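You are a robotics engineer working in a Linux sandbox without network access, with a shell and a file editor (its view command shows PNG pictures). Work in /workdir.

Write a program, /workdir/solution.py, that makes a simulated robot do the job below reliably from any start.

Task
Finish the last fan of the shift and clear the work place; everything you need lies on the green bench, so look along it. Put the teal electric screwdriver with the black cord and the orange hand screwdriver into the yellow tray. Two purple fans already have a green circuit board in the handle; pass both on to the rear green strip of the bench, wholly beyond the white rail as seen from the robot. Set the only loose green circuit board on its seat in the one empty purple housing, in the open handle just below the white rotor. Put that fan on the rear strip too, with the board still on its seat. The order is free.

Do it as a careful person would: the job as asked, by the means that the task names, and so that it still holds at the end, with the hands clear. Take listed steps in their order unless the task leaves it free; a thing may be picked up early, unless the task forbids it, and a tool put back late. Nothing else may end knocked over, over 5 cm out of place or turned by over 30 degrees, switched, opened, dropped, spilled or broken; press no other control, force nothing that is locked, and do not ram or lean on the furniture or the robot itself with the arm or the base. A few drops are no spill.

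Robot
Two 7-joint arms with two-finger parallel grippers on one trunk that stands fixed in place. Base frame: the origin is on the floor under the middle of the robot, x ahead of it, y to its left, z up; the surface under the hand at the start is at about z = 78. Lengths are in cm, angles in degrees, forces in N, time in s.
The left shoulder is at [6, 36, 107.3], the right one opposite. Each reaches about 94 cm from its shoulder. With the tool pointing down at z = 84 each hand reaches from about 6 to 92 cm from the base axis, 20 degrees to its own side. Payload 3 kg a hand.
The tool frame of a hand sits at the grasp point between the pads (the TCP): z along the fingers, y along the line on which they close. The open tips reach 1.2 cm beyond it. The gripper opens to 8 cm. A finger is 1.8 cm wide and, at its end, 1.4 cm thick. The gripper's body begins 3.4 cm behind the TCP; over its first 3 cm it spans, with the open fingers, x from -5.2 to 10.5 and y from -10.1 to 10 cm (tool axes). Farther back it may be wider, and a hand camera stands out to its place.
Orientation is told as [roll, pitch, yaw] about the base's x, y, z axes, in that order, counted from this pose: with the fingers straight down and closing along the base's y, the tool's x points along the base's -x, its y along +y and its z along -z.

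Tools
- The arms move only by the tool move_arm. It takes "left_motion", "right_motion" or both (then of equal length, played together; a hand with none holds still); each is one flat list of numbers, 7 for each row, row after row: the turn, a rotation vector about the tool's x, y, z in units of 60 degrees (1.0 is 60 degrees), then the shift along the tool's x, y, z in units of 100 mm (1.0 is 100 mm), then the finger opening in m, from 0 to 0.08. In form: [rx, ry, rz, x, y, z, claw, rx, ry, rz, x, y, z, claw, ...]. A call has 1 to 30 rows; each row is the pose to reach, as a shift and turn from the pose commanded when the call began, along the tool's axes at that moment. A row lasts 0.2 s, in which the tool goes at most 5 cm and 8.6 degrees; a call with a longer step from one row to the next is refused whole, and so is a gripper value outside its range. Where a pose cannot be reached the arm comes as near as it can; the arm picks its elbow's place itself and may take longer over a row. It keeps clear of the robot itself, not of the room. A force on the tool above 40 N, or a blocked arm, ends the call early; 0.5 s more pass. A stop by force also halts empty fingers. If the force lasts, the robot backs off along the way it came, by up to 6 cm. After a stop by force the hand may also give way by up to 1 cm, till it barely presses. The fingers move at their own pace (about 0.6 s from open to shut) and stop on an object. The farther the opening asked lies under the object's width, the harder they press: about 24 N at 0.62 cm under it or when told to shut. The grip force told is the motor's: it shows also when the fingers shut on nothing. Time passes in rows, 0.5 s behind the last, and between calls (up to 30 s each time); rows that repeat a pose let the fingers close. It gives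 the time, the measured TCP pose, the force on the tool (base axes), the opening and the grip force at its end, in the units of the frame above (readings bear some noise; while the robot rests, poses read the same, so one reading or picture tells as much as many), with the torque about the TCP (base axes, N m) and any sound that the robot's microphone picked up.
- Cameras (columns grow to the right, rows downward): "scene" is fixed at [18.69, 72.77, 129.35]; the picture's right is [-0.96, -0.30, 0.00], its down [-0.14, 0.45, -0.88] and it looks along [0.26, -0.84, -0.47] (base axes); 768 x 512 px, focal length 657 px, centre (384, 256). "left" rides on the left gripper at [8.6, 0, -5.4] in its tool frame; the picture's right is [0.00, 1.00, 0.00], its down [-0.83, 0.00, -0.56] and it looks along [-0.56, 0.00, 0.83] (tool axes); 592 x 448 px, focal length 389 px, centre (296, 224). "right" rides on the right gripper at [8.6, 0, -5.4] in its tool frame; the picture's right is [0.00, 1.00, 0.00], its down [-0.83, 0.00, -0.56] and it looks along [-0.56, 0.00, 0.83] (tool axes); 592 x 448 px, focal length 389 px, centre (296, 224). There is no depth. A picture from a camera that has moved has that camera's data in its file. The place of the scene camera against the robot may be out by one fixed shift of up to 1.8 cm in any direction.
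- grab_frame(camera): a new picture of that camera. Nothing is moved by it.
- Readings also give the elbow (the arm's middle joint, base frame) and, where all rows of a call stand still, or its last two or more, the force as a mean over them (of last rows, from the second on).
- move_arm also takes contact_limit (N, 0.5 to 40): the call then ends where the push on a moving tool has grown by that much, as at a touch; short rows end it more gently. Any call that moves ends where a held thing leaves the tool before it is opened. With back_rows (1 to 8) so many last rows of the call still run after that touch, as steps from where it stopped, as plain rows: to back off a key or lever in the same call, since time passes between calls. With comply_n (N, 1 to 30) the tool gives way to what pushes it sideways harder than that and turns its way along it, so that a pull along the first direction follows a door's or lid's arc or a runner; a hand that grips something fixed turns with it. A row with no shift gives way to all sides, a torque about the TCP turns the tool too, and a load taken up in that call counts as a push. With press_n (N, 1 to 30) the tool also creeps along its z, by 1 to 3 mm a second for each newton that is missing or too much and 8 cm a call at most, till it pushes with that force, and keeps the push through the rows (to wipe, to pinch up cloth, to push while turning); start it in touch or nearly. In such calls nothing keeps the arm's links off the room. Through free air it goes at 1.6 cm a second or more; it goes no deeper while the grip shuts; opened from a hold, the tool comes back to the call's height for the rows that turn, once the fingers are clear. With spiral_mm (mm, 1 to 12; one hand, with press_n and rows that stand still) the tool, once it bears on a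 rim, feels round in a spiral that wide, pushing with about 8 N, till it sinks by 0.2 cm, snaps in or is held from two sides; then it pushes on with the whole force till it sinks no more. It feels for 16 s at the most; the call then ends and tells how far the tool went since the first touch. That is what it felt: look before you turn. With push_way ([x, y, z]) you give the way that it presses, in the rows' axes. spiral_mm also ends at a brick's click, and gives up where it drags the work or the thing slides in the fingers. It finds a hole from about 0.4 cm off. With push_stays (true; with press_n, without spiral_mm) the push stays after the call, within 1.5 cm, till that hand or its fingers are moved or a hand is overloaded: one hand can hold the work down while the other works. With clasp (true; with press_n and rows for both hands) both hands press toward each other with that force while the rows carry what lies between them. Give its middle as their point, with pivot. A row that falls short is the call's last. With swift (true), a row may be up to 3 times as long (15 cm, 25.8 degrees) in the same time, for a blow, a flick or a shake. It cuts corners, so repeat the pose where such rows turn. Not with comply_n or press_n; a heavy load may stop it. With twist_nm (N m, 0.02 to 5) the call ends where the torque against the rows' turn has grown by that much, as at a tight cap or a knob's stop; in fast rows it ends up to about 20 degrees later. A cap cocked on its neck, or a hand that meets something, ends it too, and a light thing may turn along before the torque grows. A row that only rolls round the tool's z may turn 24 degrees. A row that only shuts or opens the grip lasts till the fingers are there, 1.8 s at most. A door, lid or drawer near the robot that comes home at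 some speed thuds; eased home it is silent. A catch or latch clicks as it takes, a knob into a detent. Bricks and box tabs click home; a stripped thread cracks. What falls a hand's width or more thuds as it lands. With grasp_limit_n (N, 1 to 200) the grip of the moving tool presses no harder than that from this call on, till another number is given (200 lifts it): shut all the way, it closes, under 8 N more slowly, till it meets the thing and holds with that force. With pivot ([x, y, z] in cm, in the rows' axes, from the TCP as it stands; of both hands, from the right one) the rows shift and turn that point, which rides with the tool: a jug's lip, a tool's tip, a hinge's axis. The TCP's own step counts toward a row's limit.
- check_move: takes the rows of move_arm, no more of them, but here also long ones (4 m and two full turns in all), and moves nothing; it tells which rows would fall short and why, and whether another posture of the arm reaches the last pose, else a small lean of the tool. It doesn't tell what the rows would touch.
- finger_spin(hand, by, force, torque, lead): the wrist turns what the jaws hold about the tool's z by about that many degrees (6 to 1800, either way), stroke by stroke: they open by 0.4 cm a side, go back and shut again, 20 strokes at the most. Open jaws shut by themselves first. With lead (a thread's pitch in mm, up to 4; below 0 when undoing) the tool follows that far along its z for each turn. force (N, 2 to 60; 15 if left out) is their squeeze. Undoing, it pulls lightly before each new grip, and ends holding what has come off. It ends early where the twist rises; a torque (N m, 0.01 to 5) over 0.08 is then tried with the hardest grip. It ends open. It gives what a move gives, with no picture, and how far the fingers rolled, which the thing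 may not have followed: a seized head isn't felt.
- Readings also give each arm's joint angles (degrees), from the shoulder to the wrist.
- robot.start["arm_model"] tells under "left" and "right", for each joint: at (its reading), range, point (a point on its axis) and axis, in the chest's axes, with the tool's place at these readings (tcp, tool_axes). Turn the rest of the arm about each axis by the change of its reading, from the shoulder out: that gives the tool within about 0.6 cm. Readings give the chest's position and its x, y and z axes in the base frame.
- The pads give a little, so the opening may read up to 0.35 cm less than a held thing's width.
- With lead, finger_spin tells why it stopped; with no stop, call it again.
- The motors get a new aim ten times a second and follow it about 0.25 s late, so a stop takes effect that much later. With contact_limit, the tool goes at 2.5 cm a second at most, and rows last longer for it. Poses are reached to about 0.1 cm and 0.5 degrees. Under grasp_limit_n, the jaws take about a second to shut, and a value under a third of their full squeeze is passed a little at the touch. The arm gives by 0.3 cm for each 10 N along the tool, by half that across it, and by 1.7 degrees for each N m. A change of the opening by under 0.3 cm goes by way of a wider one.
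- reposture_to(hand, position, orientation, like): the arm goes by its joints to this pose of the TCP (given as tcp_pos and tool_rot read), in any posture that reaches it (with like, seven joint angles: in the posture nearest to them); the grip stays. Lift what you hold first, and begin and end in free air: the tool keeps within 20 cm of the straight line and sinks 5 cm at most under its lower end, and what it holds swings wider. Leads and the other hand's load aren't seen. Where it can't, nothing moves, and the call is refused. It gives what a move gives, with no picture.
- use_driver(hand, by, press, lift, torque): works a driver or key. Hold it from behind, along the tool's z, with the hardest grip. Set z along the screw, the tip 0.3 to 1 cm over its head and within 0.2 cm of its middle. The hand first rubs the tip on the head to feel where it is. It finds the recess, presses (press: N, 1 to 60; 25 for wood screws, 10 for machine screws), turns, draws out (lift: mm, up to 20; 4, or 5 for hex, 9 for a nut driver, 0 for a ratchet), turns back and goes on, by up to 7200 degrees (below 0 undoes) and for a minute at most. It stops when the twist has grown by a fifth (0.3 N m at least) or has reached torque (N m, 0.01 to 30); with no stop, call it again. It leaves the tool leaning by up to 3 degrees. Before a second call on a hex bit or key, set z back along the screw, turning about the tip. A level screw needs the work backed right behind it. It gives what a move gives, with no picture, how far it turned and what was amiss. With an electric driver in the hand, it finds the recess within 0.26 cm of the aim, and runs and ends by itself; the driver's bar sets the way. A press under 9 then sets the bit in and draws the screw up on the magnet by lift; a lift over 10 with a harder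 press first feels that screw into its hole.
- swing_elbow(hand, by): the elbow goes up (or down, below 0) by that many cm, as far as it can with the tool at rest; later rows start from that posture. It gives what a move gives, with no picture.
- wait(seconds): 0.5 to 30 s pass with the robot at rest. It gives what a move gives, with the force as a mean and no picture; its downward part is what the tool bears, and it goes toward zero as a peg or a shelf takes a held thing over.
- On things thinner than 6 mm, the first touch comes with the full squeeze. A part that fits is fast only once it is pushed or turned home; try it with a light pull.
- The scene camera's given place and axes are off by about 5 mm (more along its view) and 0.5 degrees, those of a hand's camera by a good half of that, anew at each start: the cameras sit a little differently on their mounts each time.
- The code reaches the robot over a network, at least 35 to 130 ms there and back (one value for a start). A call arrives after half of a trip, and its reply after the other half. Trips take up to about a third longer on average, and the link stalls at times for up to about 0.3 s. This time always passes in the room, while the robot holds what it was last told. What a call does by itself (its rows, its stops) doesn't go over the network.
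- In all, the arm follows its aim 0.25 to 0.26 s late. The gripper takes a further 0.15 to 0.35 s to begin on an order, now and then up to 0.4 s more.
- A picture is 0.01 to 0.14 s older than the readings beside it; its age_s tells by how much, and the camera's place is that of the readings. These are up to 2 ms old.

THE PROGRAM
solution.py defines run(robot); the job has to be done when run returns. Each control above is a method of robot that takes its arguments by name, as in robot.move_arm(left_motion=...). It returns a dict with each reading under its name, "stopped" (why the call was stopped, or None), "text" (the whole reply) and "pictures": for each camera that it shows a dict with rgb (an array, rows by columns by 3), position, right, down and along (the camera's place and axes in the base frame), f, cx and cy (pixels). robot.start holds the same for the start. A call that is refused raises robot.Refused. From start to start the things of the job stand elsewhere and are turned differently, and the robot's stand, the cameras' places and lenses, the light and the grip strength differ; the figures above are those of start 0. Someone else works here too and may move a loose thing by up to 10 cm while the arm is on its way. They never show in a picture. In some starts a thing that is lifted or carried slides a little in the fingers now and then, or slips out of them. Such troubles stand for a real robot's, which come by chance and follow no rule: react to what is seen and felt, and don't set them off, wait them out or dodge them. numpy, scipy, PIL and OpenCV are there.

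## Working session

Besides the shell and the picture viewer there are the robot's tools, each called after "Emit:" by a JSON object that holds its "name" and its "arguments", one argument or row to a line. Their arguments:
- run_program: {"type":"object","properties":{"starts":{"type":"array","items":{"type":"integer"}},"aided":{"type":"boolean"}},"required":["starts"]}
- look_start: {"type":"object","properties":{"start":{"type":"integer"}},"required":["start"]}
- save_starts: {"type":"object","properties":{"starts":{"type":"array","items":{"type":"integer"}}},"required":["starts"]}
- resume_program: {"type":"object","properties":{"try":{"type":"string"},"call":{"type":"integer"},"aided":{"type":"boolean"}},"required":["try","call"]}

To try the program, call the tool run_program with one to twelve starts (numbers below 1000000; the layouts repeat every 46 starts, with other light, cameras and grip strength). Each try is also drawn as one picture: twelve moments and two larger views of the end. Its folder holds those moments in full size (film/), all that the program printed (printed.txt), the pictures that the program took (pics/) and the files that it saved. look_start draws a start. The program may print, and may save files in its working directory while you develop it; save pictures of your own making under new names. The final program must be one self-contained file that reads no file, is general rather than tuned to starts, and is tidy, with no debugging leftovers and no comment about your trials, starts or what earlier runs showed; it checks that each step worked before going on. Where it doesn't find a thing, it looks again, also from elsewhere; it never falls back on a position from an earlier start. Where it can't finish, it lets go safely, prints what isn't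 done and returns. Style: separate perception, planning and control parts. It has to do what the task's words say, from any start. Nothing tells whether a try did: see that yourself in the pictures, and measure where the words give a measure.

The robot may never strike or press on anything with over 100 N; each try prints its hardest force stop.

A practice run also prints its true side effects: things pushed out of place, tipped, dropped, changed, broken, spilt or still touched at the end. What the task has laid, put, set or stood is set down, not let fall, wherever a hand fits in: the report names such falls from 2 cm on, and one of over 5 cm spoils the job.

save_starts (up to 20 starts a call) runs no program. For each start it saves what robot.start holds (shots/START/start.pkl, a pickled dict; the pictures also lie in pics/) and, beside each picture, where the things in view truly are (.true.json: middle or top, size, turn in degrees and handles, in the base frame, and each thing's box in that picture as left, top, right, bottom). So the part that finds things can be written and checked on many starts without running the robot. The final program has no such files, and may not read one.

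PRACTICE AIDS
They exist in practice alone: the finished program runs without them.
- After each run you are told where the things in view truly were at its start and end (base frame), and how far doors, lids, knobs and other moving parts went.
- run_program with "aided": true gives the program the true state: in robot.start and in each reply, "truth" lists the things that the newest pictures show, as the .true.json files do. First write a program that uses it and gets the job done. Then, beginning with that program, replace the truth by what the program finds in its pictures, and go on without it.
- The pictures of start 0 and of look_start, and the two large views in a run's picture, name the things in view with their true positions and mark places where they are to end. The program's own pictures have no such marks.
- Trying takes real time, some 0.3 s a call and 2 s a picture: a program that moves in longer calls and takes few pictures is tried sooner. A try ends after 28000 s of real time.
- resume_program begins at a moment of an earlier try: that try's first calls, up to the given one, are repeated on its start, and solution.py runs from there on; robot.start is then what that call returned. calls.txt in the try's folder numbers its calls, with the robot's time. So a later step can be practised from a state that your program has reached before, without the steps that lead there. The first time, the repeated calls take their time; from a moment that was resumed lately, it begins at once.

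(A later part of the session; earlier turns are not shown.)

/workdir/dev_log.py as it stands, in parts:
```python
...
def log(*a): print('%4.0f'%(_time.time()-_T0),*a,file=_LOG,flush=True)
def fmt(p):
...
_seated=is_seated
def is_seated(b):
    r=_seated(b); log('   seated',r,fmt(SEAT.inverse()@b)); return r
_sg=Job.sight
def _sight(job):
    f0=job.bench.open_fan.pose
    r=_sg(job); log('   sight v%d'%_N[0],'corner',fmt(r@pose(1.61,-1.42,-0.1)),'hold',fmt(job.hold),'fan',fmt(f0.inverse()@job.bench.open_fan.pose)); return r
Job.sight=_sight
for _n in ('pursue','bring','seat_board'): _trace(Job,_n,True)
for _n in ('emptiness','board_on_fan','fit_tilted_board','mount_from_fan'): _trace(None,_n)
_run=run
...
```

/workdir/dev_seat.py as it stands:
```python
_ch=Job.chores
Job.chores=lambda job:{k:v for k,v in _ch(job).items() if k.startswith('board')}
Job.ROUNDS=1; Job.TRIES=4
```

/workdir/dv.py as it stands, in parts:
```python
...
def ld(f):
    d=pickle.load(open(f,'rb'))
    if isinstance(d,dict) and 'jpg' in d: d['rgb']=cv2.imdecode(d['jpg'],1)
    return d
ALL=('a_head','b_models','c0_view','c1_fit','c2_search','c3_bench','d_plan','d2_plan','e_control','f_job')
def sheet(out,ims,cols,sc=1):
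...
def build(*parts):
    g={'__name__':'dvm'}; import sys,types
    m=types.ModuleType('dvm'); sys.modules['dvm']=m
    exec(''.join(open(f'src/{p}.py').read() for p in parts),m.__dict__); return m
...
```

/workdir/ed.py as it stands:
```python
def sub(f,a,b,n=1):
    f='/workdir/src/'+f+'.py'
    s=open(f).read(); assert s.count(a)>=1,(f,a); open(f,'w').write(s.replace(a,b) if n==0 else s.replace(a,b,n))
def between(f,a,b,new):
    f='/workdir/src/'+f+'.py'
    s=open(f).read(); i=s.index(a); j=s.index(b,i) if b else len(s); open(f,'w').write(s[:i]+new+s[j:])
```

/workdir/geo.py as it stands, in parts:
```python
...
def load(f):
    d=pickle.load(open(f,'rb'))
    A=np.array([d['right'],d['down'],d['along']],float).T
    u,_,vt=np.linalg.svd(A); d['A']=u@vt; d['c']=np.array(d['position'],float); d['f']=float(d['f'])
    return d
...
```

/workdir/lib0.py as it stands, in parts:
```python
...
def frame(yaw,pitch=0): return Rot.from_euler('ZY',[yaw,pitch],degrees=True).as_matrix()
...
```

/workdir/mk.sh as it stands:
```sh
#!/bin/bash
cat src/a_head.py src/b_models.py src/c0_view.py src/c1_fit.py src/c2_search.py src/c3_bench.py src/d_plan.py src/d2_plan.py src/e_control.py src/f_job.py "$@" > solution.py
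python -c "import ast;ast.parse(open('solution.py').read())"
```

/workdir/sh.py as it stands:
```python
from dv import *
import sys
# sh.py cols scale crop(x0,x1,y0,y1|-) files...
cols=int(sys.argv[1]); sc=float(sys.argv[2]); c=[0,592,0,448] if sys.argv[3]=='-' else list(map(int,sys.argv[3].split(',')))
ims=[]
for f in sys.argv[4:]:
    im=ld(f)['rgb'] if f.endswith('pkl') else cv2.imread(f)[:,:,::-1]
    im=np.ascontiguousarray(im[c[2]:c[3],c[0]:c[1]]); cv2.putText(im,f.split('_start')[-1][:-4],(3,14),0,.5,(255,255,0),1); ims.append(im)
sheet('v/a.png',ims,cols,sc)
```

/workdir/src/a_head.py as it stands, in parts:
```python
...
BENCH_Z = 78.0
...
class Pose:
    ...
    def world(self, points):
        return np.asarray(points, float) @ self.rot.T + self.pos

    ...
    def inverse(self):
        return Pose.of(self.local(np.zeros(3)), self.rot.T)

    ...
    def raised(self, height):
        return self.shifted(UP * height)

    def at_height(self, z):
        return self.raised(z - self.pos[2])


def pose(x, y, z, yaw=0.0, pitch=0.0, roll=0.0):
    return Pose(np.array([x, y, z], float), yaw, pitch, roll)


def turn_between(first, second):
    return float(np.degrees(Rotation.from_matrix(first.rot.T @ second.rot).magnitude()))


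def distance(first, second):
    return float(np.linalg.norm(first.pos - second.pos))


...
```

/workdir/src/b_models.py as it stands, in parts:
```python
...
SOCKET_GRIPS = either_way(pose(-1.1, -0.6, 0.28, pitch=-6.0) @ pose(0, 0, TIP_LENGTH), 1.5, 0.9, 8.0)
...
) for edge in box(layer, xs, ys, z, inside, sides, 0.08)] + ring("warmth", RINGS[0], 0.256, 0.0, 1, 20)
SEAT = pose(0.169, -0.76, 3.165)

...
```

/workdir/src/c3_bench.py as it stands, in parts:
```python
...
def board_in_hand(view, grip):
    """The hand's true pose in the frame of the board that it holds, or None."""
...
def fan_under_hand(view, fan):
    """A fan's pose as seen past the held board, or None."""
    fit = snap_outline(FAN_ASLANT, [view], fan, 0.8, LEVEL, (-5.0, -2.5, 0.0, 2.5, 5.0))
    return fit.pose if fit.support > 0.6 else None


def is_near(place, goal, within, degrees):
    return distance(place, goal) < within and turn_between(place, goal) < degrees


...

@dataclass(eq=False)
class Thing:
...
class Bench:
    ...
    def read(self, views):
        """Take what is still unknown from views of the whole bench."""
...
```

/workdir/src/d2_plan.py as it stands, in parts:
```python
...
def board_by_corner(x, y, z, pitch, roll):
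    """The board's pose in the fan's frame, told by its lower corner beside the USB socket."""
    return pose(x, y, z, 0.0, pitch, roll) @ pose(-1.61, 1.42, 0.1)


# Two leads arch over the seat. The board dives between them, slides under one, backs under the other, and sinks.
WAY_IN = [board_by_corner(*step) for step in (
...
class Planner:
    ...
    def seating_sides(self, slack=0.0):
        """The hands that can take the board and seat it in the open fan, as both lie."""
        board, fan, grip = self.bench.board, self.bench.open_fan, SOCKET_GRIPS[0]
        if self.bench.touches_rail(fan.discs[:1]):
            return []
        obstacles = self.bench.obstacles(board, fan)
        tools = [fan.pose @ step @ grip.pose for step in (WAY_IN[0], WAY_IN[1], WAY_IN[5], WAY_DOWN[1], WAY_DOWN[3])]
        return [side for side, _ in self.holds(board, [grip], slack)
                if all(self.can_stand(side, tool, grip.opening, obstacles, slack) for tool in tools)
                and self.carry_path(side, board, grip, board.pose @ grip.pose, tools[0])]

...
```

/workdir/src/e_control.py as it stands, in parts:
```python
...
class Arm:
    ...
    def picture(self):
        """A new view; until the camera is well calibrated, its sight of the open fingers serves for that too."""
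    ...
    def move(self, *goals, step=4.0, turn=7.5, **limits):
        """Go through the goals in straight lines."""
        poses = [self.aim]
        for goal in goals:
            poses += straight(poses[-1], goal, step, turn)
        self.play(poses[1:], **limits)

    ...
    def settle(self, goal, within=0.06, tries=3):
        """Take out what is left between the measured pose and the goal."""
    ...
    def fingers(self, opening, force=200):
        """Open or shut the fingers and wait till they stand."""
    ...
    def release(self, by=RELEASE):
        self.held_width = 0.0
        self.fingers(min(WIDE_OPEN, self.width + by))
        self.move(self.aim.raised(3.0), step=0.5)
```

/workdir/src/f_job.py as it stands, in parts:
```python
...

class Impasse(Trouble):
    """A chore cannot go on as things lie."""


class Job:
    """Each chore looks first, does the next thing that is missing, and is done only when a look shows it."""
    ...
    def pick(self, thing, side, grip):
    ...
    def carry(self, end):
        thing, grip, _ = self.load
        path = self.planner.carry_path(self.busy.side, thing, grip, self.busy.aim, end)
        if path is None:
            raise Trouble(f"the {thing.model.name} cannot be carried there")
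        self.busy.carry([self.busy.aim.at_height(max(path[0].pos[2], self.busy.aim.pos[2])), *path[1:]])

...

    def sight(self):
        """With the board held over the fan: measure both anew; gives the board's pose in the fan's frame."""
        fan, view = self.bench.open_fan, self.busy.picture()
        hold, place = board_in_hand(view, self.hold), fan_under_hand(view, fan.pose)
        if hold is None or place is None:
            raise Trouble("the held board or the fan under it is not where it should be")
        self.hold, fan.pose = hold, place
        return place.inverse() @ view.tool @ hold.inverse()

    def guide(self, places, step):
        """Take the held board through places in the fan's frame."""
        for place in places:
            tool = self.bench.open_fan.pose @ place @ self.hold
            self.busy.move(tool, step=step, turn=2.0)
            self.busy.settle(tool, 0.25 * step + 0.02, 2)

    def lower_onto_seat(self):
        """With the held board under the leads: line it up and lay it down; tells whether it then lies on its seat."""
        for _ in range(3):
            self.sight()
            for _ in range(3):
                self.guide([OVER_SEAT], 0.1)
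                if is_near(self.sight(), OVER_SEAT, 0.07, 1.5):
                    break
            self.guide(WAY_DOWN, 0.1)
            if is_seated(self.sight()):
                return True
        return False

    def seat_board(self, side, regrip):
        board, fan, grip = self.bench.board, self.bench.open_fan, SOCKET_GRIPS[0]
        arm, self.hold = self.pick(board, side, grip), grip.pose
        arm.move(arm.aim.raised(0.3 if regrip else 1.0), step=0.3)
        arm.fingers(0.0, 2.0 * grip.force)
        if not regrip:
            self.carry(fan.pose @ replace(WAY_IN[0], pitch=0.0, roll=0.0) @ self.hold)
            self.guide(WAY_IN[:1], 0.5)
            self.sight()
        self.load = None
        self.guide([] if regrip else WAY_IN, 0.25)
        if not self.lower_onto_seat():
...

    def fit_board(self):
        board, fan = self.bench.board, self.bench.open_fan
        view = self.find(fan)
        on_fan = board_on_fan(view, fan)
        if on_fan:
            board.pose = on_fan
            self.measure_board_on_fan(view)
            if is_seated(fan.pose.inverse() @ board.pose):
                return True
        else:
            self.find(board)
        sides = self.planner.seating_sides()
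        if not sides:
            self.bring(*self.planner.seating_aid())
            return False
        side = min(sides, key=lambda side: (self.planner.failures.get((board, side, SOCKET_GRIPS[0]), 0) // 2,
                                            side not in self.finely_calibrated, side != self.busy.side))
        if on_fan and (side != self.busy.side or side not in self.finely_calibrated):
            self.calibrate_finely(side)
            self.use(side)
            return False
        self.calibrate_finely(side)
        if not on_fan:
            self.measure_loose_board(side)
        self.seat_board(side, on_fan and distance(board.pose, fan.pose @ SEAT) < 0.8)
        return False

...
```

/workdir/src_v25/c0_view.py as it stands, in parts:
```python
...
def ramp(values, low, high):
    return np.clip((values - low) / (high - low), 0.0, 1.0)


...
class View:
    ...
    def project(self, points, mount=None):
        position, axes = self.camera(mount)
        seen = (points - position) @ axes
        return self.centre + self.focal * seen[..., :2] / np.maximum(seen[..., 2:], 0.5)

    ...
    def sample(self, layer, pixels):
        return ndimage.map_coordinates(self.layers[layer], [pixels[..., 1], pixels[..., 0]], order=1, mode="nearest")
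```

Emit:
{"name": "run_program", "arguments": {
  "starts": [0,4,9]
}}

```text
start 0: the program ran to its end; ended at 199 s after 106 calls; force stops 0; side effects: none; picture: runs/027_start0/film.png
truly, at the start (base frame, cm): electric screwdriver middle [29.7, -26.0, 79.9], turned 7.0 degrees; yellow tray middle [50.8, -39.7, 80.0], turned -91.0 degrees; hand screwdriver middle [47.1, 21.3, 79.5], turned -76.0 degrees; right finished fan housing middle [63.0, 18.7, 81.3], turned -93.0 degrees; rear bench strip top [84.0, 1.0, 78.0], turned -90.0 degrees; left finished fan housing middle [63.0, 28.0, 81.3], turned -96.0 degrees; circuit board middle [56.3, -17.8, 78.4], turned -155.0 degrees; current fan board seat top [37.2, -0.2, 80.8], turned 56.0 degrees; current fan housing middle [36.5, -0.1, 80.5], turned 56.0 degrees; display lead middle [61.3, 18.0, 82.4]; motor lead middle [62.2, 20.5, 82.6]; wide display plug middle [58.3, 18.7, 81.6], turned 57.0 degrees; fitted circuit board middle [62.3, 18.5, 82.1], turned -93.0 degrees; narrow motor plug middle [60.6, 21.5, 81.5], turned -93.0 degrees; display lead middle [62.0, 26.2, 82.6]; wide display plug middle [60.3, 25.6, 81.5], turned -96.0 degrees
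truly, at the end (base frame, cm): electric screwdriver middle [29.7, -26.0, 79.9], turned 7.0 degrees; yellow tray middle [50.8, -39.7, 80.0], turned -91.0 degrees; hand screwdriver middle [47.1, 21.3, 79.5], turned -76.0 degrees; right finished fan housing middle [63.0, 18.7, 81.3], turned -93.0 degrees; left finished fan housing middle [63.0, 28.0, 81.3], turned -96.0 degrees; circuit board middle [37.0, 0.0, 81.2], turned 57.0 degrees; current fan board seat top [37.0, 0.1, 80.8], turned 57.0 degrees; current fan housing middle [36.3, 0.2, 80.5], turned 57.0 degrees; screwdriver plug middle [57.6, -71.0, 86.5], turned -90.0 degrees; screwdriver cord middle [38.7, -63.8, 78.5]
truly, parts that move: torque ring turns from 0 (shut) to 180 (open) degrees: 45 at the start, 45 to 45 on the way, 45 at the end; screwdriver bit turns from 0 (shut) to 360 (open) degrees: -0 at the start, -0 to -0 on the way, -0 at the end; start lever turns from 0 (shut) to 8 (open) degrees: -0 at the start, -0 to -0 on the way, -0 at the end; current fan rotor turns from 0 (shut) to 360 (open) degrees: -0 at the start, -0 to 1.1 on the way, 1.1 at the end; voltage knob turns from 0 (shut) to 240 (open) degrees: 0 at the start, 0 to 0 on the way, 0 at the end; left finished fan rotor turns from 0 (shut) to 360 (open) degrees: -0 at the start, -0 to -0 on the way, -0 at the end; direction switch slides from 0 (shut) to 14 (open) mm: 0 at the start, 0 to 0 on the way, 0 at the end
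board onto its seat: the held board or the fan under it is not where it should be
All done.

start 4: the program ran to its end; ended at 271 s after 138 calls; force stops 0; side effects: none; picture: runs/027_start4/film.png
truly, at the start (base frame, cm): electric screwdriver middle [34.7, -16.0, 79.9], turned 7.0 degrees; yellow tray middle [55.8, -29.7, 80.0], turned -91.0 degrees; hand screwdriver middle [43.9, 32.3, 79.5], turned -175.0 degrees; right finished fan housing middle [68.0, 28.7, 81.3], turned -93.0 degrees; rear bench strip top [89.0, 11.0, 78.0], turned -90.0 degrees; left finished fan housing middle [68.0, 38.0, 81.3], turned -96.0 degrees; circuit board middle [61.8, 8.0, 78.4], turned 147.0 degrees; current fan board seat top [45.9, 13.9, 80.8], turned -68.0 degrees; current fan housing middle [46.4, 14.4, 80.5], turned -68.0 degrees; current fan rotor middle [50.9, 16.2, 82.0], turned to 0.0 degrees (shut 0.0, open 360.0); motor lead middle [44.5, 15.1, 81.6]; display lead middle [45.3, 12.9, 81.6]; narrow motor plug middle [41.7, 13.7, 80.8], turned 46.0 degrees; wide display plug middle [42.4, 11.9, 80.8], turned 17.0 degrees; wide display plug middle [63.3, 28.7, 81.6], turned 57.0 degrees; display lead middle [66.3, 28.0, 82.4]
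truly, at the end (base frame, cm): electric screwdriver middle [34.7, -16.0, 79.9], turned 7.0 degrees; yellow tray middle [55.8, -29.7, 80.0], turned -91.0 degrees; hand screwdriver middle [43.9, 32.3, 79.5], turned -175.0 degrees; right finished fan housing middle [68.0, 28.7, 81.3], turned -93.0 degrees; rear bench strip top [89.0, 11.0, 78.0], turned -90.0 degrees; left finished fan housing middle [68.0, 38.0, 81.3], turned -96.0 degrees; circuit board middle [42.1, 17.0, 81.2], turned -36.0 degrees; current fan board seat top [42.2, 17.1, 80.8], turned -36.0 degrees; current fan housing middle [42.4, 17.8, 80.5], turned -36.0 degrees; screwdriver plug middle [62.6, -61.0, 86.5], turned -90.0 degrees; screwdriver cord middle [43.7, -53.8, 78.5]; narrow motor plug middle [63.4, 38.6, 81.6], turned 4.0 degrees; motor lead middle [66.5, 38.7, 82.4]; fitted circuit board middle [67.3, 37.7, 82.1], turned -96.0 degrees; display lead middle [67.0, 36.2, 82.6]; wide display plug middle [65.3, 35.6, 81.5], turned -96.0 degrees
truly, parts that move: current fan rotor turns from 0 (shut) to 360 (open) degrees: 0 at the start, 0 to 1.3 on the way, 1.3 at the end; torque ring turns from 0 (shut) to 180 (open) degrees: 45 at the start, 45 to 45 on the way, 45 at the end; screwdriver bit turns from 0 (shut) to 360 (open) degrees: -0 at the start, -0 to -0 on the way, -0 at the end; right finished fan rotor turns from 0 (shut) to 360 (open) degrees: -0 at the start, -0 to -0 on the way, -0 at the end; direction switch slides from 0 (shut) to 14 (open) mm: 0 at the start, 0 to 0 on the way, 0 at the end; start lever turns from 0 (shut) to 8 (open) degrees: -0 at the start, -0 to -0 on the way, -0 at the end
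board onto its seat: the hand bears on something
All done.

start 9: the program ran to its end; ended at 223 s after 124 calls; force stops 0; side effects: none; picture: runs/027_start9/film.png
truly, at the start (base frame, cm): electric screwdriver middle [34.7, -16.0, 79.9], turned 7.0 degrees; yellow tray middle [54.7, -33.6, 80.0], turned 173.0 degrees; hand screwdriver middle [40.6, 28.1, 79.5], turned 0.0 degrees; right finished fan housing middle [68.0, 28.7, 81.3], turned -93.0 degrees; rear bench strip top [89.0, 11.0, 78.0], turned -90.0 degrees; left finished fan housing middle [68.0, 38.0, 81.3], turned -96.0 degrees; circuit board middle [59.9, 3.8, 78.4], turned 172.0 degrees; current fan board seat top [39.5, 12.8, 80.8], turned -110.0 degrees; current fan housing middle [40.2, 12.9, 80.5], turned -110.0 degrees; motor lead middle [39.3, 14.7, 81.6]; display lead middle [38.4, 12.5, 81.6]; wide display plug middle [63.3, 28.7, 81.6], turned 57.0 degrees; current fan rotor middle [44.8, 11.3, 82.0], turned to -0.0 degrees (shut 0.0, open 360.0); narrow motor plug middle [63.4, 38.6, 81.6], turned 4.0 degrees; wide display plug middle [65.3, 35.6, 81.5], turned -96.0 degrees; narrow motor plug middle [65.6, 31.5, 81.5], turned -93.0 degrees
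truly, at the end (base frame, cm): electric screwdriver middle [34.7, -16.0, 79.9], turned 7.0 degrees; yellow tray middle [54.7, -33.6, 80.0], turned 173.0 degrees; hand screwdriver middle [40.6, 28.1, 79.5], turned 0.0 degrees; right finished fan housing middle [68.0, 28.7, 81.3], turned -93.0 degrees; rear bench strip top [89.0, 11.0, 78.0], turned -90.0 degrees; left finished fan housing middle [68.0, 38.0, 81.3], turned -96.0 degrees; circuit board middle [39.7, 13.2, 81.2], turned -119.0 degrees; current fan board seat top [39.7, 13.2, 80.8], turned -118.0 degrees; current fan housing middle [40.4, 13.1, 80.5], turned -118.0 degrees; screwdriver plug middle [62.6, -61.0, 86.5], turned -90.0 degrees; screwdriver cord middle [43.7, -53.7, 78.6]; narrow motor plug middle [63.4, 38.6, 81.6], turned 4.0 degrees; motor lead middle [66.5, 38.7, 82.4]; fitted circuit board middle [67.3, 37.7, 82.1], turned -96.0 degrees; display lead middle [67.0, 36.2, 82.6]; wide display plug middle [65.3, 35.6, 81.5], turned -96.0 degrees
truly, parts that move: current fan rotor turns from 0 (shut) to 360 (open) degrees: -0 at the start, -0.3 to 1.6 on the way, 1.6 at the end; torque ring turns from 0 (shut) to 180 (open) degrees: 45 at the start, 45 to 45 on the way, 45 at the end; screwdriver bit turns from 0 (shut) to 360 (open) degrees: -0 at the start, -0 to -0 on the way, -0 at the end; right finished fan rotor turns from 0 (shut) to 360 (open) degrees: -0 at the start, -0 to -0 on the way, -0 at the end; direction switch slides from 0 (shut) to 14 (open) mm: 0 at the start, 0 to 0 on the way, 0 at the end; start lever turns from 0 (shut) to 8 (open) degrees: -0 at the start, -0 to -0 on the way, -0 at the end; left finished fan rotor turns from 0 (shut) to 360 (open) degrees: -0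 at the start, -0 to -0 on the way, -0 at the end
board onto its seat: the held board or the fan under it is not where it should be
All done.
```

```bash
cd /workdir && cat > lg.sh <<'E'
#!/bin/bash
# lg.sh run pattern starts...
r=$1; p=$2; shift; shift
for s in "$@"; do echo "== $s"; grep -E "$p" runs/${r}_start$s/log.txt | cut -c1-${W:-170}; done
E
chmod +x lg.sh; ./lg.sh 027 "sight v|seated|TROUBLE|unwind|seat_board|release" 0 4 9
```

```text
== 0
 197 > seat_board  left None
 266    sight v21 corner (0.02 -1.93 5.52|0.9 30.3 8.8) hold (-1.19 -0.60 1.46|179.1 6.4 0.3) fan (0.09 -0.01 0.00|0.4 -0.0 0.0)
 324    sight v22 corner (1.84 -2.01 3.56|-0.6 -3.2 -0.0) hold (-1.17 -0.63 1.49|179.0 6.1 0.1) fan (-0.01 0.02 0.05|0.8 -0.0 0.0)
 335    sight v23 corner (1.79 -2.09 3.62|0.1 -0.2 -0.1) hold (-1.17 -0.63 1.50|178.9 5.9 0.0) fan (-0.01 -0.01 -0.01|-0.2 -0.0 0.0)
 348    sight v24 corner (1.81 -2.17 3.50|-0.8 0.2 -0.4) hold (-1.17 -0.63 1.50|178.9 6.0 0.1) fan (0.01 -0.04 0.00|0.4 -0.0 0.0)
 388    sight v25 corner (1.75 -2.20 3.28|-1.4 -1.6 0.6) hold (-1.13 -0.62 1.50|179.2 4.5 0.5) fan (0.11 -0.04 -0.15|0.9 -0.0 0.0)
 388    seated False (0.01 0.01 0.18|-1.4 -1.6 0.6)
 391    sight v26 corner (1.85 -2.27 3.42|-1.3 -1.5 0.6) hold (-1.13 -0.62 1.51|179.2 4.6 0.5) fan (-0.09 0.07 -0.15|-0.0 -0.0 0.0)
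 408  ! seat_board Trouble the held board or the fan under it is not where it should be
 408    TROUBLE Trouble the held board or the fan under it is not where it should be (37.21 -1.49 82.90|-122.2 4.6 0.4) [16, 20, 32, 137, -31, 30, -48]
 408    release at (37.21 -1.49 82.90|-122.2 4.6 0.4) w 0.94
 439    seated True (-0.03 -0.01 0.05|0.6 0.6 0.4)
== 4
 206    release at (37.64 13.85 81.04|-128.5 0.0 0.0) w 4.2
 322 > seat_board  right None
 388    sight v26 corner (0.12 -2.01 5.51|-0.9 30.4 9.1) hold (-1.21 -0.58 1.43|-179.2 6.1 1.3) fan (0.00 -0.00 0.03|0.3 -0.0 0.0)
 452    sight v27 corner (1.53 -2.46 3.69|-0.7 -3.3 0.1) hold (-1.19 -0.58 1.44|-179.4 6.0 1.3) fan (0.30 0.45 0.04|0.9 -0.0 0.0)
 462    sight v28 corner (1.50 -2.40 3.58|-1.4 -0.1 -0.1) hold (-1.20 -0.58 1.45|-179.4 6.1 1.2) fan (0.29 0.27 -0.02|1.3 -0.0 0.0)
 480    sight v29 corner (1.61 -2.48 3.50|-1.1 0.1 0.4) hold (-1.21 -0.58 1.44|-179.2 6.0 1.5) fan (0.27 0.26 -0.01|0.8 -0.0 0.0)
 489    sight v30 corner (1.53 -2.37 3.50|-1.0 0.5 -0.1) hold (-1.19 -0.59 1.45|-179.3 6.2 1.5) fan (0.24 0.22 0.00|1.1 -0.0 0.0)
 548  ! seat_board Touched the hand bears on something
 548    TROUBLE Touched the hand bears on something (40.72 17.18 82.76|146.5 6.3 1.8) [54, 35, 4, 106, -13, 42, -79]
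 548    release at (40.72 17.18 82.76|146.5 6.3 1.8) w 0.93
 588    seated True (-0.05 -0.08 0.04|-0.0 1.2 0.4)
== 9
 211 > seat_board  right None
 266    sight v21 corner (0.19 -1.92 5.48|0.5 28.1 9.0) hold (-1.18 -0.60 1.46|179.2 4.3 0.7) fan (0.06 -0.05 0.06|0.2 -0.0 0.0)
 320    sight v22 corner (1.90 -2.06 3.69|0.6 -2.1 -0.6) hold (-1.16 -0.61 1.50|179.1 5.2 0.2) fan (-0.06 0.10 -0.02|-0.3 -0.0 0.0)
 333    sight v23 corner (1.87 -2.16 3.48|-0.1 -0.7 1.5) hold (-1.16 -0.59 1.49|179.6 4.2 1.5) fan (-0.05 -0.00 0.02|-0.6 -0.0 0.0)
 338    sight v24 corner (1.89 -2.08 3.53|0.5 0.1 0.1) hold (-1.17 -0.59 1.48|179.7 4.3 1.5) fan (-0.06 -0.03 0.01|-0.6 -0.0 0.0)
 383    sight v25 corner (1.82 -2.21 3.37|-0.4 -2.0 -0.4) hold (-1.08 -0.60 1.51|179.5 2.3 0.6) fan (-0.02 -0.05 -0.24|0.8 -0.0 0.0)
 383    seated False (0.05 -0.02 0.24|-0.4 -2.0 -0.4)
 385    sight v26 corner (1.83 -2.22 3.39|-0.4 -2.1 -0.6) hold (-1.07 -0.60 1.52|179.4 2.2 0.4) fan (-0.00 0.00 -0.01|0.1 -0.0 0.0)
 399    sight v27 corner (1.79 -2.05 2.88|2.2 12.0 5.6) hold (-1.44 -0.47 1.26|179.7 14.2 5.7) fan (0.07 0.00 0.22|-1.2 -0.0 0.0)
 413    sight v28 corner (1.99 -2.03 3.98|2.4 -11.4 -4.6) hold (-1.12 -0.59 1.48|179.7 2.8 1.4) fan (-0.16 -0.04 -0.01|-2.4 -0.0 0.0)
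 432    sight v29 corner (1.85 -2.07 3.50|-0.3 -0.3 1.2) hold (-1.13 -0.57 1.47|-179.8 2.6 2.4) fan (0.03 -0.00 0.04|-0.1 -0.0 0.0)
 478  ! seat_board Trouble the held board or the fan under it is not where it should be
 478    TROUBLE Trouble the held board or the fan under it is not where it should be (39.47 14.44 82.69|65.8 2.6 2.2) [35, 34, 22, 112, -16, 40, 1]
 478    release at (39.47 14.44 82.69|65.8 2.6 2.2) w 0.89
 520    seated True (-0.07 -0.05 0.04|-0.6 0.6 0.1)
```

```bash
cd /workdir && python sh.py 4 1.1 140,430,130,390 runs/027_start4/v{26,27,28,30,31}.pkl runs/027_start0/v{22,25,27}.pkl runs/027_start9/v{22,25,27,30}.pkl
```

```text
(no output)
```

View /workdir/v/a.png

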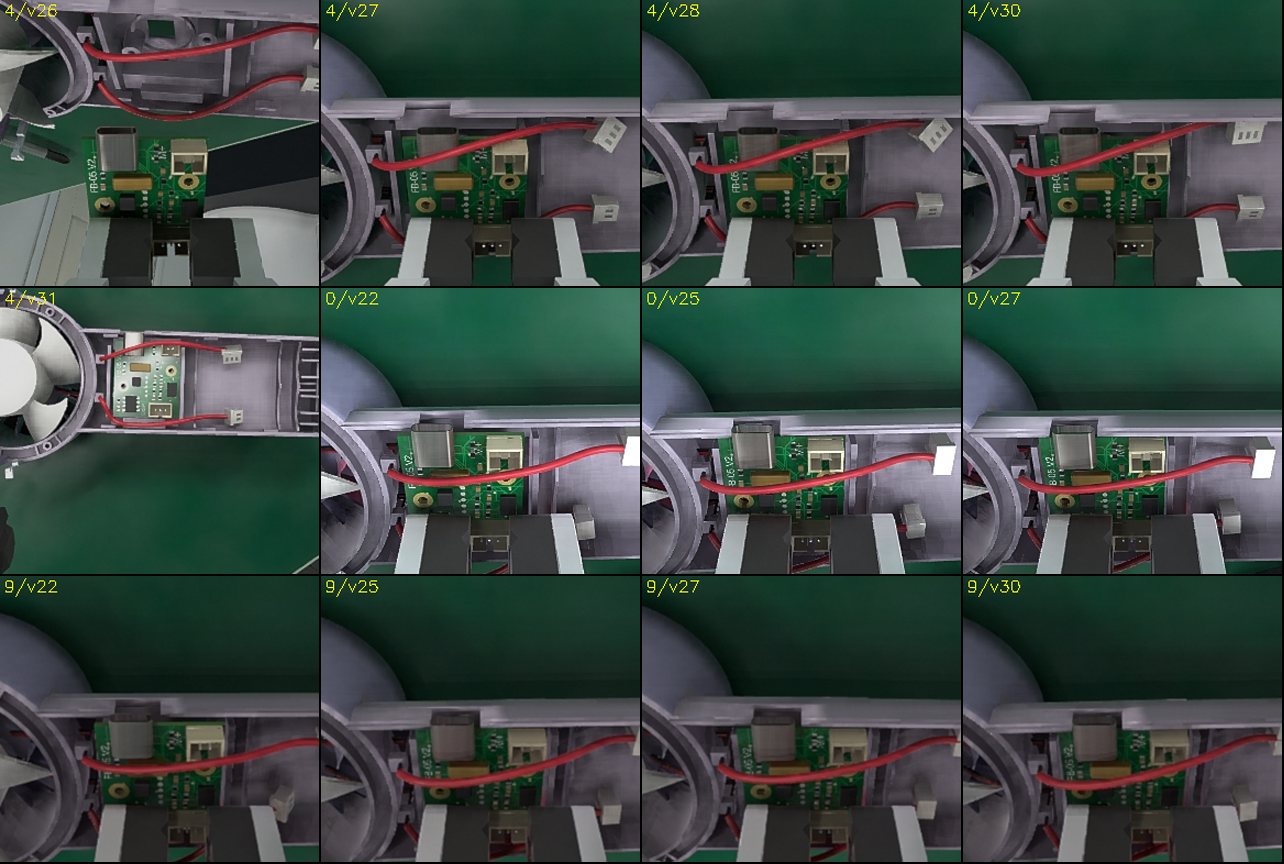

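```bash
cd /workdir && grep -l leads.pkl *.py; python - <<'E'
import pickle,numpy as np
np.set_printoptions(precision=2,suppress=True,linewidth=200)
d=pickle.load(open('leads.pkl','rb'))
print(type(d))
for k,v in (d.items() if isinstance(d,dict) else enumerate(d)):
    v=np.array(v); print(k,v.shape); print(v[::max(1,len(v)//14)].T)
E
```

```text
t17.py
<class 'dict'>
1 (18, 3)
[[ 0.91  0.96  0.98  1.01  1.03  1.06  1.08  1.1   1.12  1.11  1.1   1.07  1.05  1.    0.96  0.92  0.9   0.88]
 [ 1.05  0.75  0.45  0.15 -0.15 -0.45 -0.75 -1.05 -1.35 -1.65 -1.95 -2.25 -2.55 -2.85 -3.15 -3.45 -3.75 -4.05]
 [ 3.69  3.61  3.64  3.65  3.7   3.69  3.65  3.6   3.55  3.5   3.46  3.34  3.26  3.27  3.24  3.17  3.03  2.86]]
-1 (18, 3)
[[-0.74 -1.01 -1.26 -1.46 -1.63 -1.73 -1.8  -1.83 -1.8  -1.74 -1.66 -1.6  -1.5  -1.4  -1.31 -1.23 -1.17 -1.13]
 [ 1.05  0.75  0.45  0.15 -0.15 -0.45 -0.75 -1.05 -1.35 -1.65 -1.95 -2.25 -2.55 -2.85 -3.15 -3.45 -3.75 -4.05]
 [ 3.76  4.02  4.11  4.15  4.1   4.06  3.88  3.67  3.7   3.81  3.77  3.59  3.45  3.29  3.12  3.01  2.97  2.86]]
```

```bash
cd /workdir && grep -n "grab_frame" runs/027_start4/calls.txt | sed -n 26p; grep -E "mount_from_fan" runs/027_start4/log.txt; python -c "
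from dv import *
d=ld('runs/027_start4/v26.pkl'); print(d['side'],d['mount'].round(4).tolist(),d['tool'])"
cat > dev_way.py <<'E'
def setup(robot,side,mount,fan):
    job=Job(robot); arm=job.busy=job.arms[side]; arm.mount[:]=mount; arm.mount_support=1.0; arm.opening=0.0; arm.held_width=arm.width
    job.bench.open_fan=job.bench.fans[0]; job.bench.open_fan.pose=fan; job.hold=SOCKET_GRIPS[0].pose
    return job
def steps(job,way,step=0.25):
    for s in way:
        job.guide([board_by_corner(*s)],step); log('at',s)
        try: job.sight()
        except Trouble as e: log('no sight v%d'%_N[0])
E
```

```text
95:95 210.9 s grab_frame
 274    mount_from_fan [v18 v19 v20 ..4] (40.60 17.46 78.00|-38.8 0.0 0.0) => fit0.98(40.59 17.47 78.00|-38.9 0.0 0.0)
right [0.0368, 0.1481, -0.3637, -0.0061, -0.1487, 0.0229] [np.float64(38.57), np.float64(17.29), np.float64(86.38), 140.3, -24.2, -7.8]
```

```bash
cd /workdir && cat > dev_x.py <<'E'
def run(robot):
    job=setup(robot,'right',[0.0368, 0.1481, -0.3637, -0.0061, -0.1487, 0.0229],pose(40.59,17.47,78,-38.9))
    job.sight()
    steps(job,[(0.2,-2.0,5.5,30,8),(0.2,-2.0,3.35,30,8),(0.45,-2.0,3.27,27.5,8),(0.7,-2.0,3.2,25,8),(0.95,-2.0,3.2,23.3,8),(1.2,-2.0,3.2,21.7,8),(1.45,-2.0,3.2,20,8)])
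    steps(job,[(0.7,-2.0,3.2,25,8),(0.15,-2.05,3.17,30,6),(0.55,-2.05,3.17,28,6),(0.6,-2.05,3.17,26,14),(1.0,-2.05,3.17,22,14),(1.45,-2.05,3.17,20,12)])
E
./mk.sh dev_log.py dev_way.py dev_x.py
```

```text
(no output)
```

Emit:
{"name": "resume_program", "arguments": {
  "try": "027_start4",
  "call": 94
}}

```text
start 4: the program ran to its end; ended at 246 s after 41 calls; force stops 0; side effects: board is still touched; picture: runs/028_start4/film.png
truly, at the start (base frame, cm): electric screwdriver middle [34.7, -16.0, 79.9], turned 7.0 degrees; yellow tray middle [55.8, -29.7, 80.0], turned -91.0 degrees; hand screwdriver middle [43.9, 32.3, 79.5], turned -175.0 degrees; right finished fan housing middle [68.0, 28.7, 81.3], turned -93.0 degrees; rear bench strip top [89.0, 11.0, 78.0], turned -90.0 degrees; left finished fan housing middle [68.0, 38.0, 81.3], turned -96.0 degrees; circuit board middle [61.8, 8.0, 78.4], turned 147.0 degrees; current fan board seat top [45.9, 13.9, 80.8], turned -68.0 degrees; current fan housing middle [46.4, 14.4, 80.5], turned -68.0 degrees; current fan rotor middle [50.9, 16.2, 82.0], turned to 0.0 degrees (shut 0.0, open 360.0); motor lead middle [44.5, 15.1, 81.6]; display lead middle [45.3, 12.9, 81.6]; narrow motor plug middle [41.7, 13.7, 80.8], turned 46.0 degrees; wide display plug middle [42.4, 11.9, 80.8], turned 17.0 degrees; wide display plug middle [63.3, 28.7, 81.6], turned 57.0 degrees; display lead middle [66.3, 28.0, 82.4]
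truly, at the end (base frame, cm): electric screwdriver middle [34.7, -16.0, 79.9], turned 7.0 degrees; yellow tray middle [55.8, -29.7, 80.0], turned -91.0 degrees; hand screwdriver middle [43.9, 32.3, 79.5], turned -175.0 degrees; right finished fan housing middle [68.0, 28.7, 81.3], turned -93.0 degrees; rear bench strip top [89.0, 11.0, 78.0], turned -90.0 degrees; left finished fan housing middle [68.0, 38.0, 81.3], turned -96.0 degrees; circuit board middle [40.1, 16.6, 82.1], turned -41.0 degrees; current fan board seat top [40.5, 16.4, 80.8], turned -38.0 degrees; current fan housing middle [40.7, 17.1, 80.5], turned -38.0 degrees; motor lead middle [38.6, 16.8, 81.6]; display lead middle [40.6, 15.1, 81.9]; narrow motor plug middle [36.8, 14.2, 80.8], turned 142.0 degrees; wide display plug middle [39.0, 13.0, 80.9], turned -128.0 degrees; current fan rotor middle [43.6, 20.9, 82.0], turned to 1.3 degrees (shut 0.0, open 360.0); screwdriver bit middle [33.6, -3.2, 79.9], turned to -0.0 degrees (shut 0.0, open 360.0); torque ring middle [34.0, -6.2, 79.9], turned to 45.0 degrees (shut 0.0, open 180.0)
truly, parts that move: current fan rotor turns from 0 (shut) to 360 (open) degrees: 0 at the start, 0 to 1.3 on the way, 1.3 at the end; torque ring turns from 0 (shut) to 180 (open) degrees: 45 at the start, 45 to 45 on the way, 45 at the end; screwdriver bit turns from 0 (shut) to 360 (open) degrees: -0 at the start, -0 to -0 on the way, -0 at the end; right finished fan rotor turns from 0 (shut) to 360 (open) degrees: -0 at the start, -0 to -0 on the way, -0 at the end
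```

```bash
cd /workdir && ./lg.sh 028 "sight v|at \(" 4 | cut -c6- | paste - - | cut -c1-200 ; python sh.py 5 1.25 195,400,120,345 runs/028_start4/v{2,3,4,5,6,7,8,9,10,11,12,13,14}.pkl
```

```text
	   sight v1 corner (0.04 -1.89 5.51|0.3 30.5 8.5) hold (-1.23 -0.59 1.47|179.9 6.4 0.4) fan (0.10 -0.08 0.01|0.1 -0.0 0.0)
at (0.2, -2.0, 5.5, 30, 8)	   sight v2 corner (0.26 -2.06 5.44|-0.1 30.2 7.8) hold (-1.23 -0.58 1.47|179.8 6.5 0.4) fan (-0.01 0.01 0.02|0.0 -0.0 0.0)
at (0.2, -2.0, 3.35, 30, 8)	   sight v3 corner (0.02 -2.01 3.35|-0.6 29.9 8.4) hold (-1.22 -0.60 1.49|179.8 6.4 0.4) fan (0.08 0.03 0.01|0.9 -0.0 0.0)
at (0.45, -2.0, 3.27, 27.5, 8)	   sight v4 corner (0.51 -1.94 3.23|-0.2 26.9 7.9) hold (-1.25 -0.59 1.46|179.9 6.2 0.5) fan (-0.01 -0.03 -0.02|-0.0 -0.0 0.0)
at (0.7, -2.0, 3.2, 25, 8)	   sight v5 corner (0.64 -2.02 3.17|-0.3 24.6 7.9) hold (-1.23 -0.59 1.46|180.0 5.8 0.4) fan (0.01 -0.01 0.01|0.0 -0.0 0.0)
at (0.95, -2.0, 3.2, 23.3, 8)	   sight v6 corner (0.87 -2.03 3.22|-0.1 23.1 8.4) hold (-1.23 -0.60 1.47|-180.0 5.9 0.5) fan (-0.01 0.03 0.01|-0.1 -0.0 0.0)
at (1.2, -2.0, 3.2, 21.7, 8)	   sight v7 corner (1.21 -2.05 3.25|-0.1 21.3 7.9) hold (-1.25 -0.57 1.47|179.9 5.7 0.8) fan (0.04 -0.02 -0.02|0.3 -0.0 0.0)
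at (1.45, -2.0, 3.2, 20, 8)	   sight v8 corner (1.33 -1.92 3.12|-0.1 20.7 7.8) hold (-1.22 -0.60 1.48|179.8 6.7 0.4) fan (0.07 -0.08 0.02|0.3 -0.0 0.0)
at (0.7, -2.0, 3.2, 25, 8)	   sight v9 corner (1.29 -1.85 3.22|3.0 24.2 7.9) hold (-1.23 -0.60 1.47|179.9 6.0 0.4) fan (-0.38 -0.07 -0.00|-3.3 -0.0 0.0)
at (0.15, -2.05, 3.17, 30, 6)	   sight v10 corner (0.52 -1.98 3.22|2.9 29.8 5.9) hold (-1.20 -0.60 1.50|179.9 6.0 0.4) fan (-0.28 -0.06 0.01|-2.8 -0.0 0.0)
at (0.55, -2.05, 3.17, 28, 6)	   sight v11 corner (0.54 -2.03 3.17|0.1 27.9 6.1) hold (-1.20 -0.60 1.49|179.9 6.0 0.5) fan (-0.00 0.00 -0.02|-0.0 -0.0 0.0)
at (0.6, -2.05, 3.17, 26, 14)	   sight v12 corner (0.61 -2.04 3.12|-0.2 25.8 13.4) hold (-1.21 -0.60 1.49|179.9 5.8 0.2) fan (0.02 0.01 0.00|0.0 -0.0 0.0)
at (1.0, -2.05, 3.17, 22, 14)	   sight v13 corner (0.52 -2.10 3.15|-3.0 21.8 14.1) hold (-1.21 -0.60 1.47|-179.9 5.7 0.4) fan (0.34 0.06 0.02|2.8 -0.0 0.0)
at (1.45, -2.05, 3.17, 20, 12)	   sight v14 corner (0.97 -2.21 3.15|-2.9 20.0 12.4) hold (-1.21 -0.59 1.48|180.0 5.7 0.8) fan (0.36 0.10 -0.01|3.0 -0.0 0.0)
```

View /workdir/v/a.png

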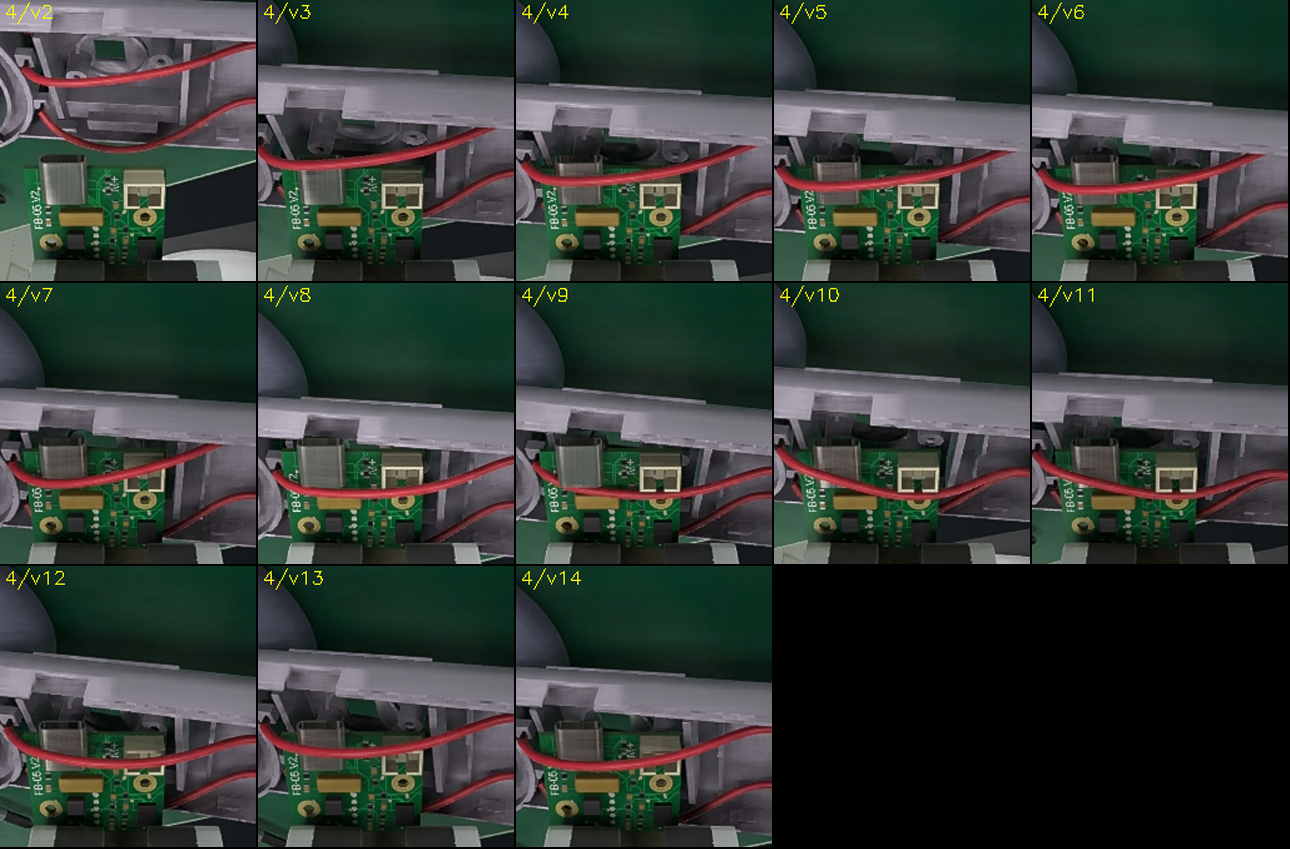

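```bash
cd /workdir && python - <<'E'
from ed import *
between('d2_plan','# Two leads arch','@dataclass','''def way(*steps):
    return [board_by_corner(*step) for step in steps]


# Two leads arch over the seat. The board dives between them, slides under one, and sidesteps the other.
WAY_IN = way((0.2, -2.0, 5.5, 30, 8), (0.2, -2.0, 3.8, 30, 8))
UNDER_LEAD = way((0.2, -2.0, 3.35, 30, 8), (0.7, -2.0, 3.2, 25, 8), (1.45, -2.0, 3.2, 20, 8))
PAST_LEAD = way((1.5, -2.05, 3.65, 15, 0), (2.15, -2.6, 3.74, 12, 0), (2.15, -2.6, 3.74, -3, 0), (1.88, -2.1, 3.7, -3, 0))
# From over the seat, its corner dips between the ribs and feels for one of them; then it is laid flat.
OVER_SEAT = board_by_corner(1.83, -2.12, 3.55, 0, 0)
WAY_DOWN = way((1.83, -2.1, 3.5, 3, 4), (1.83, -2.1, 3.17, 3, 4), (1.86, -2.24, 3.15, 3, 4), (1.86, -2.22, 3.14, 0, 0))


''')
sub('d2_plan','(WAY_IN[0], WAY_IN[1], WAY_IN[5], WAY_DOWN[1], WAY_DOWN[3])','(WAY_IN[0], UNDER_LEAD[0], PAST_LEAD[1], WAY_DOWN[1], WAY_DOWN[3])')
sub('c0_view','''        "teal":''','''        "red": ramp((red - green) / level, 0.4, 0.7),
        "teal":''')
between('c3_bench','def is_near(','@dataclass(eq=False)','''def lead_is_past_socket(view, board):
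    """Whether a red lead lies behind the leading edge of the held board's small socket."""
    return view.sample("red", view.project(board.world(BEHIND_SOCKET))).max() > 0.5


def is_near(place, goal, within, degrees):
    return distance(place, goal) < within and turn_between(place, goal) < degrees


def is_seated(board, gap=0.14):
    """Whether a board, given in its fan's frame, lies on the seat or at most a gap above it."""
    off = board.pos - SEAT.pos
    return np.linalg.norm(off[:2]) < 0.25 and off[2] < gap and board.tilt < 3.5 and abs(board.yaw) < 6.0


''')
sub('b_models','SEAT = pose(','BEHIND_SOCKET = np.linspace((0.0, -0.95, 0.525), (1.4, -0.95, 0.525), 30)\nSEAT = pose(')
between('f_job','    def sight(','    def fit_board','''    def sight(self):
        """With the board held over the fan: measure both anew; gives the view and the board's pose in the fan's frame."""
        fan, view = self.bench.open_fan, self.busy.picture()
        hold, place = board_in_hand(view, self.hold), fan_under_hand(view, fan.pose)
        if hold is None or place is None:
            raise Unseen("the held board or the fan under it is not where it should be")
        self.hold, fan.pose = hold, place.at_height(max(place.pos[2], BENCH_Z - 0.05))
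        return view, place.inverse() @ view.tool @ hold.inverse()

    def guide(self, places, step):
        """Take the held board through places in the fan's frame."""
        for place in places:
            tool = self.bench.open_fan.pose @ place @ self.hold
            self.busy.move(tool, step=step, turn=2.0)
            self.busy.settle(tool, 0.05, 2)

    def thread_in(self):
        """Bring the held board from above the fan to under its leads."""
        for place in WAY_IN:
            self.guide([place], 0.4)
            self.sight()
        self.load = None
        for lift in (0.0, -0.06, 0.06):
            self.guide([place.raised(lift) for place in UNDER_LEAD], 0.25)
            view, board = self.sight()
            if lead_is_past_socket(view, self.bench.open_fan.pose @ board):
                break
        self.guide(PAST_LEAD, 0.25)
        self.sight()

    def lower_onto_seat(self):
        """With the held board under the leads: line it up and lower it, till a look shows it between the ribs."""
        for _ in range(3):
            for _ in range(3):
                self.guide([OVER_SEAT], 0.1)
                if is_near(self.sight()[1], OVER_SEAT, 0.1, 1.5):
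                    break
            self.guide(WAY_DOWN, 0.1)
            with suppress(Unseen):
                if is_seated(self.sight()[1], gap=0.2):
                    return

    def seat_board(self, side, regrip):
        board, fan, grip = self.bench.board, self.bench.open_fan, SOCKET_GRIPS[0]
        arm, self.hold = self.pick(board, side, grip), grip.pose
        arm.move(arm.aim.raised(0.3 if regrip else 1.0), step=0.3)
        arm.fingers(0.0, 2.0 * grip.force)
        if regrip:
            self.load = None
            self.sight()
        else:
            self.carry(fan.pose @ replace(WAY_IN[0], pitch=0.0, roll=0.0) @ self.hold)
            self.thread_in()
        self.lower_onto_seat()
        arm.release(0.4)

''')
sub('f_job','class Impasse(Trouble):','''class Unseen(Trouble):
    """A picture does not show what it should."""


class Impasse(Trouble):''')
s=open('dev_log.py').read()
s=s.replace('''def is_seated(b):
    r=_seated(b);''','''def is_seated(b,**k):
    r=_seated(b,**k);''').replace("fmt(r@pose(1.61","fmt(r[1]@pose(1.61").replace("for _n in ('emptiness',","for _n in ('emptiness','lead_is_past_socket',")
open('dev_log.py','w').write(s)
E
./mk.sh dev_log.py dev_seat.py; python - <<'E'
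from dv import *
S=build(*ALL)
for k in range(4,15):
    d=ld(f'runs/028_start4/v{k}.pkl'); v=view(S,d,d['mount']); h=S.board_in_hand(v,S.SOCKET_GRIPS[0].pose); b=v.tool@h.inverse()
    print(k,S.lead_is_past_socket(v,b),end='; ')
for f in ('027_start9/v22','027_start9/v21','027_start0/v22','027_start0/v21','027_start4/v27'):
    d=ld(f'runs/{f}.pkl'); v=view(S,d,d['mount']); h=S.board_in_hand(v,S.SOCKET_GRIPS[0].pose); b=v.tool@h.inverse()
    print(f,S.lead_is_past_socket(v,b),v.layers['red'].max())
E
```

```text
4 False; 5 False; 6 False; 7 True; 8 True; 9 True; 10 True; 11 True; 12 True; 13 False; 14 True; 027_start9/v22 True 1.0
027_start9/v21 False 1.0
027_start0/v22 True 1.0
027_start0/v21 False 1.0
027_start4/v27 False 1.0
```

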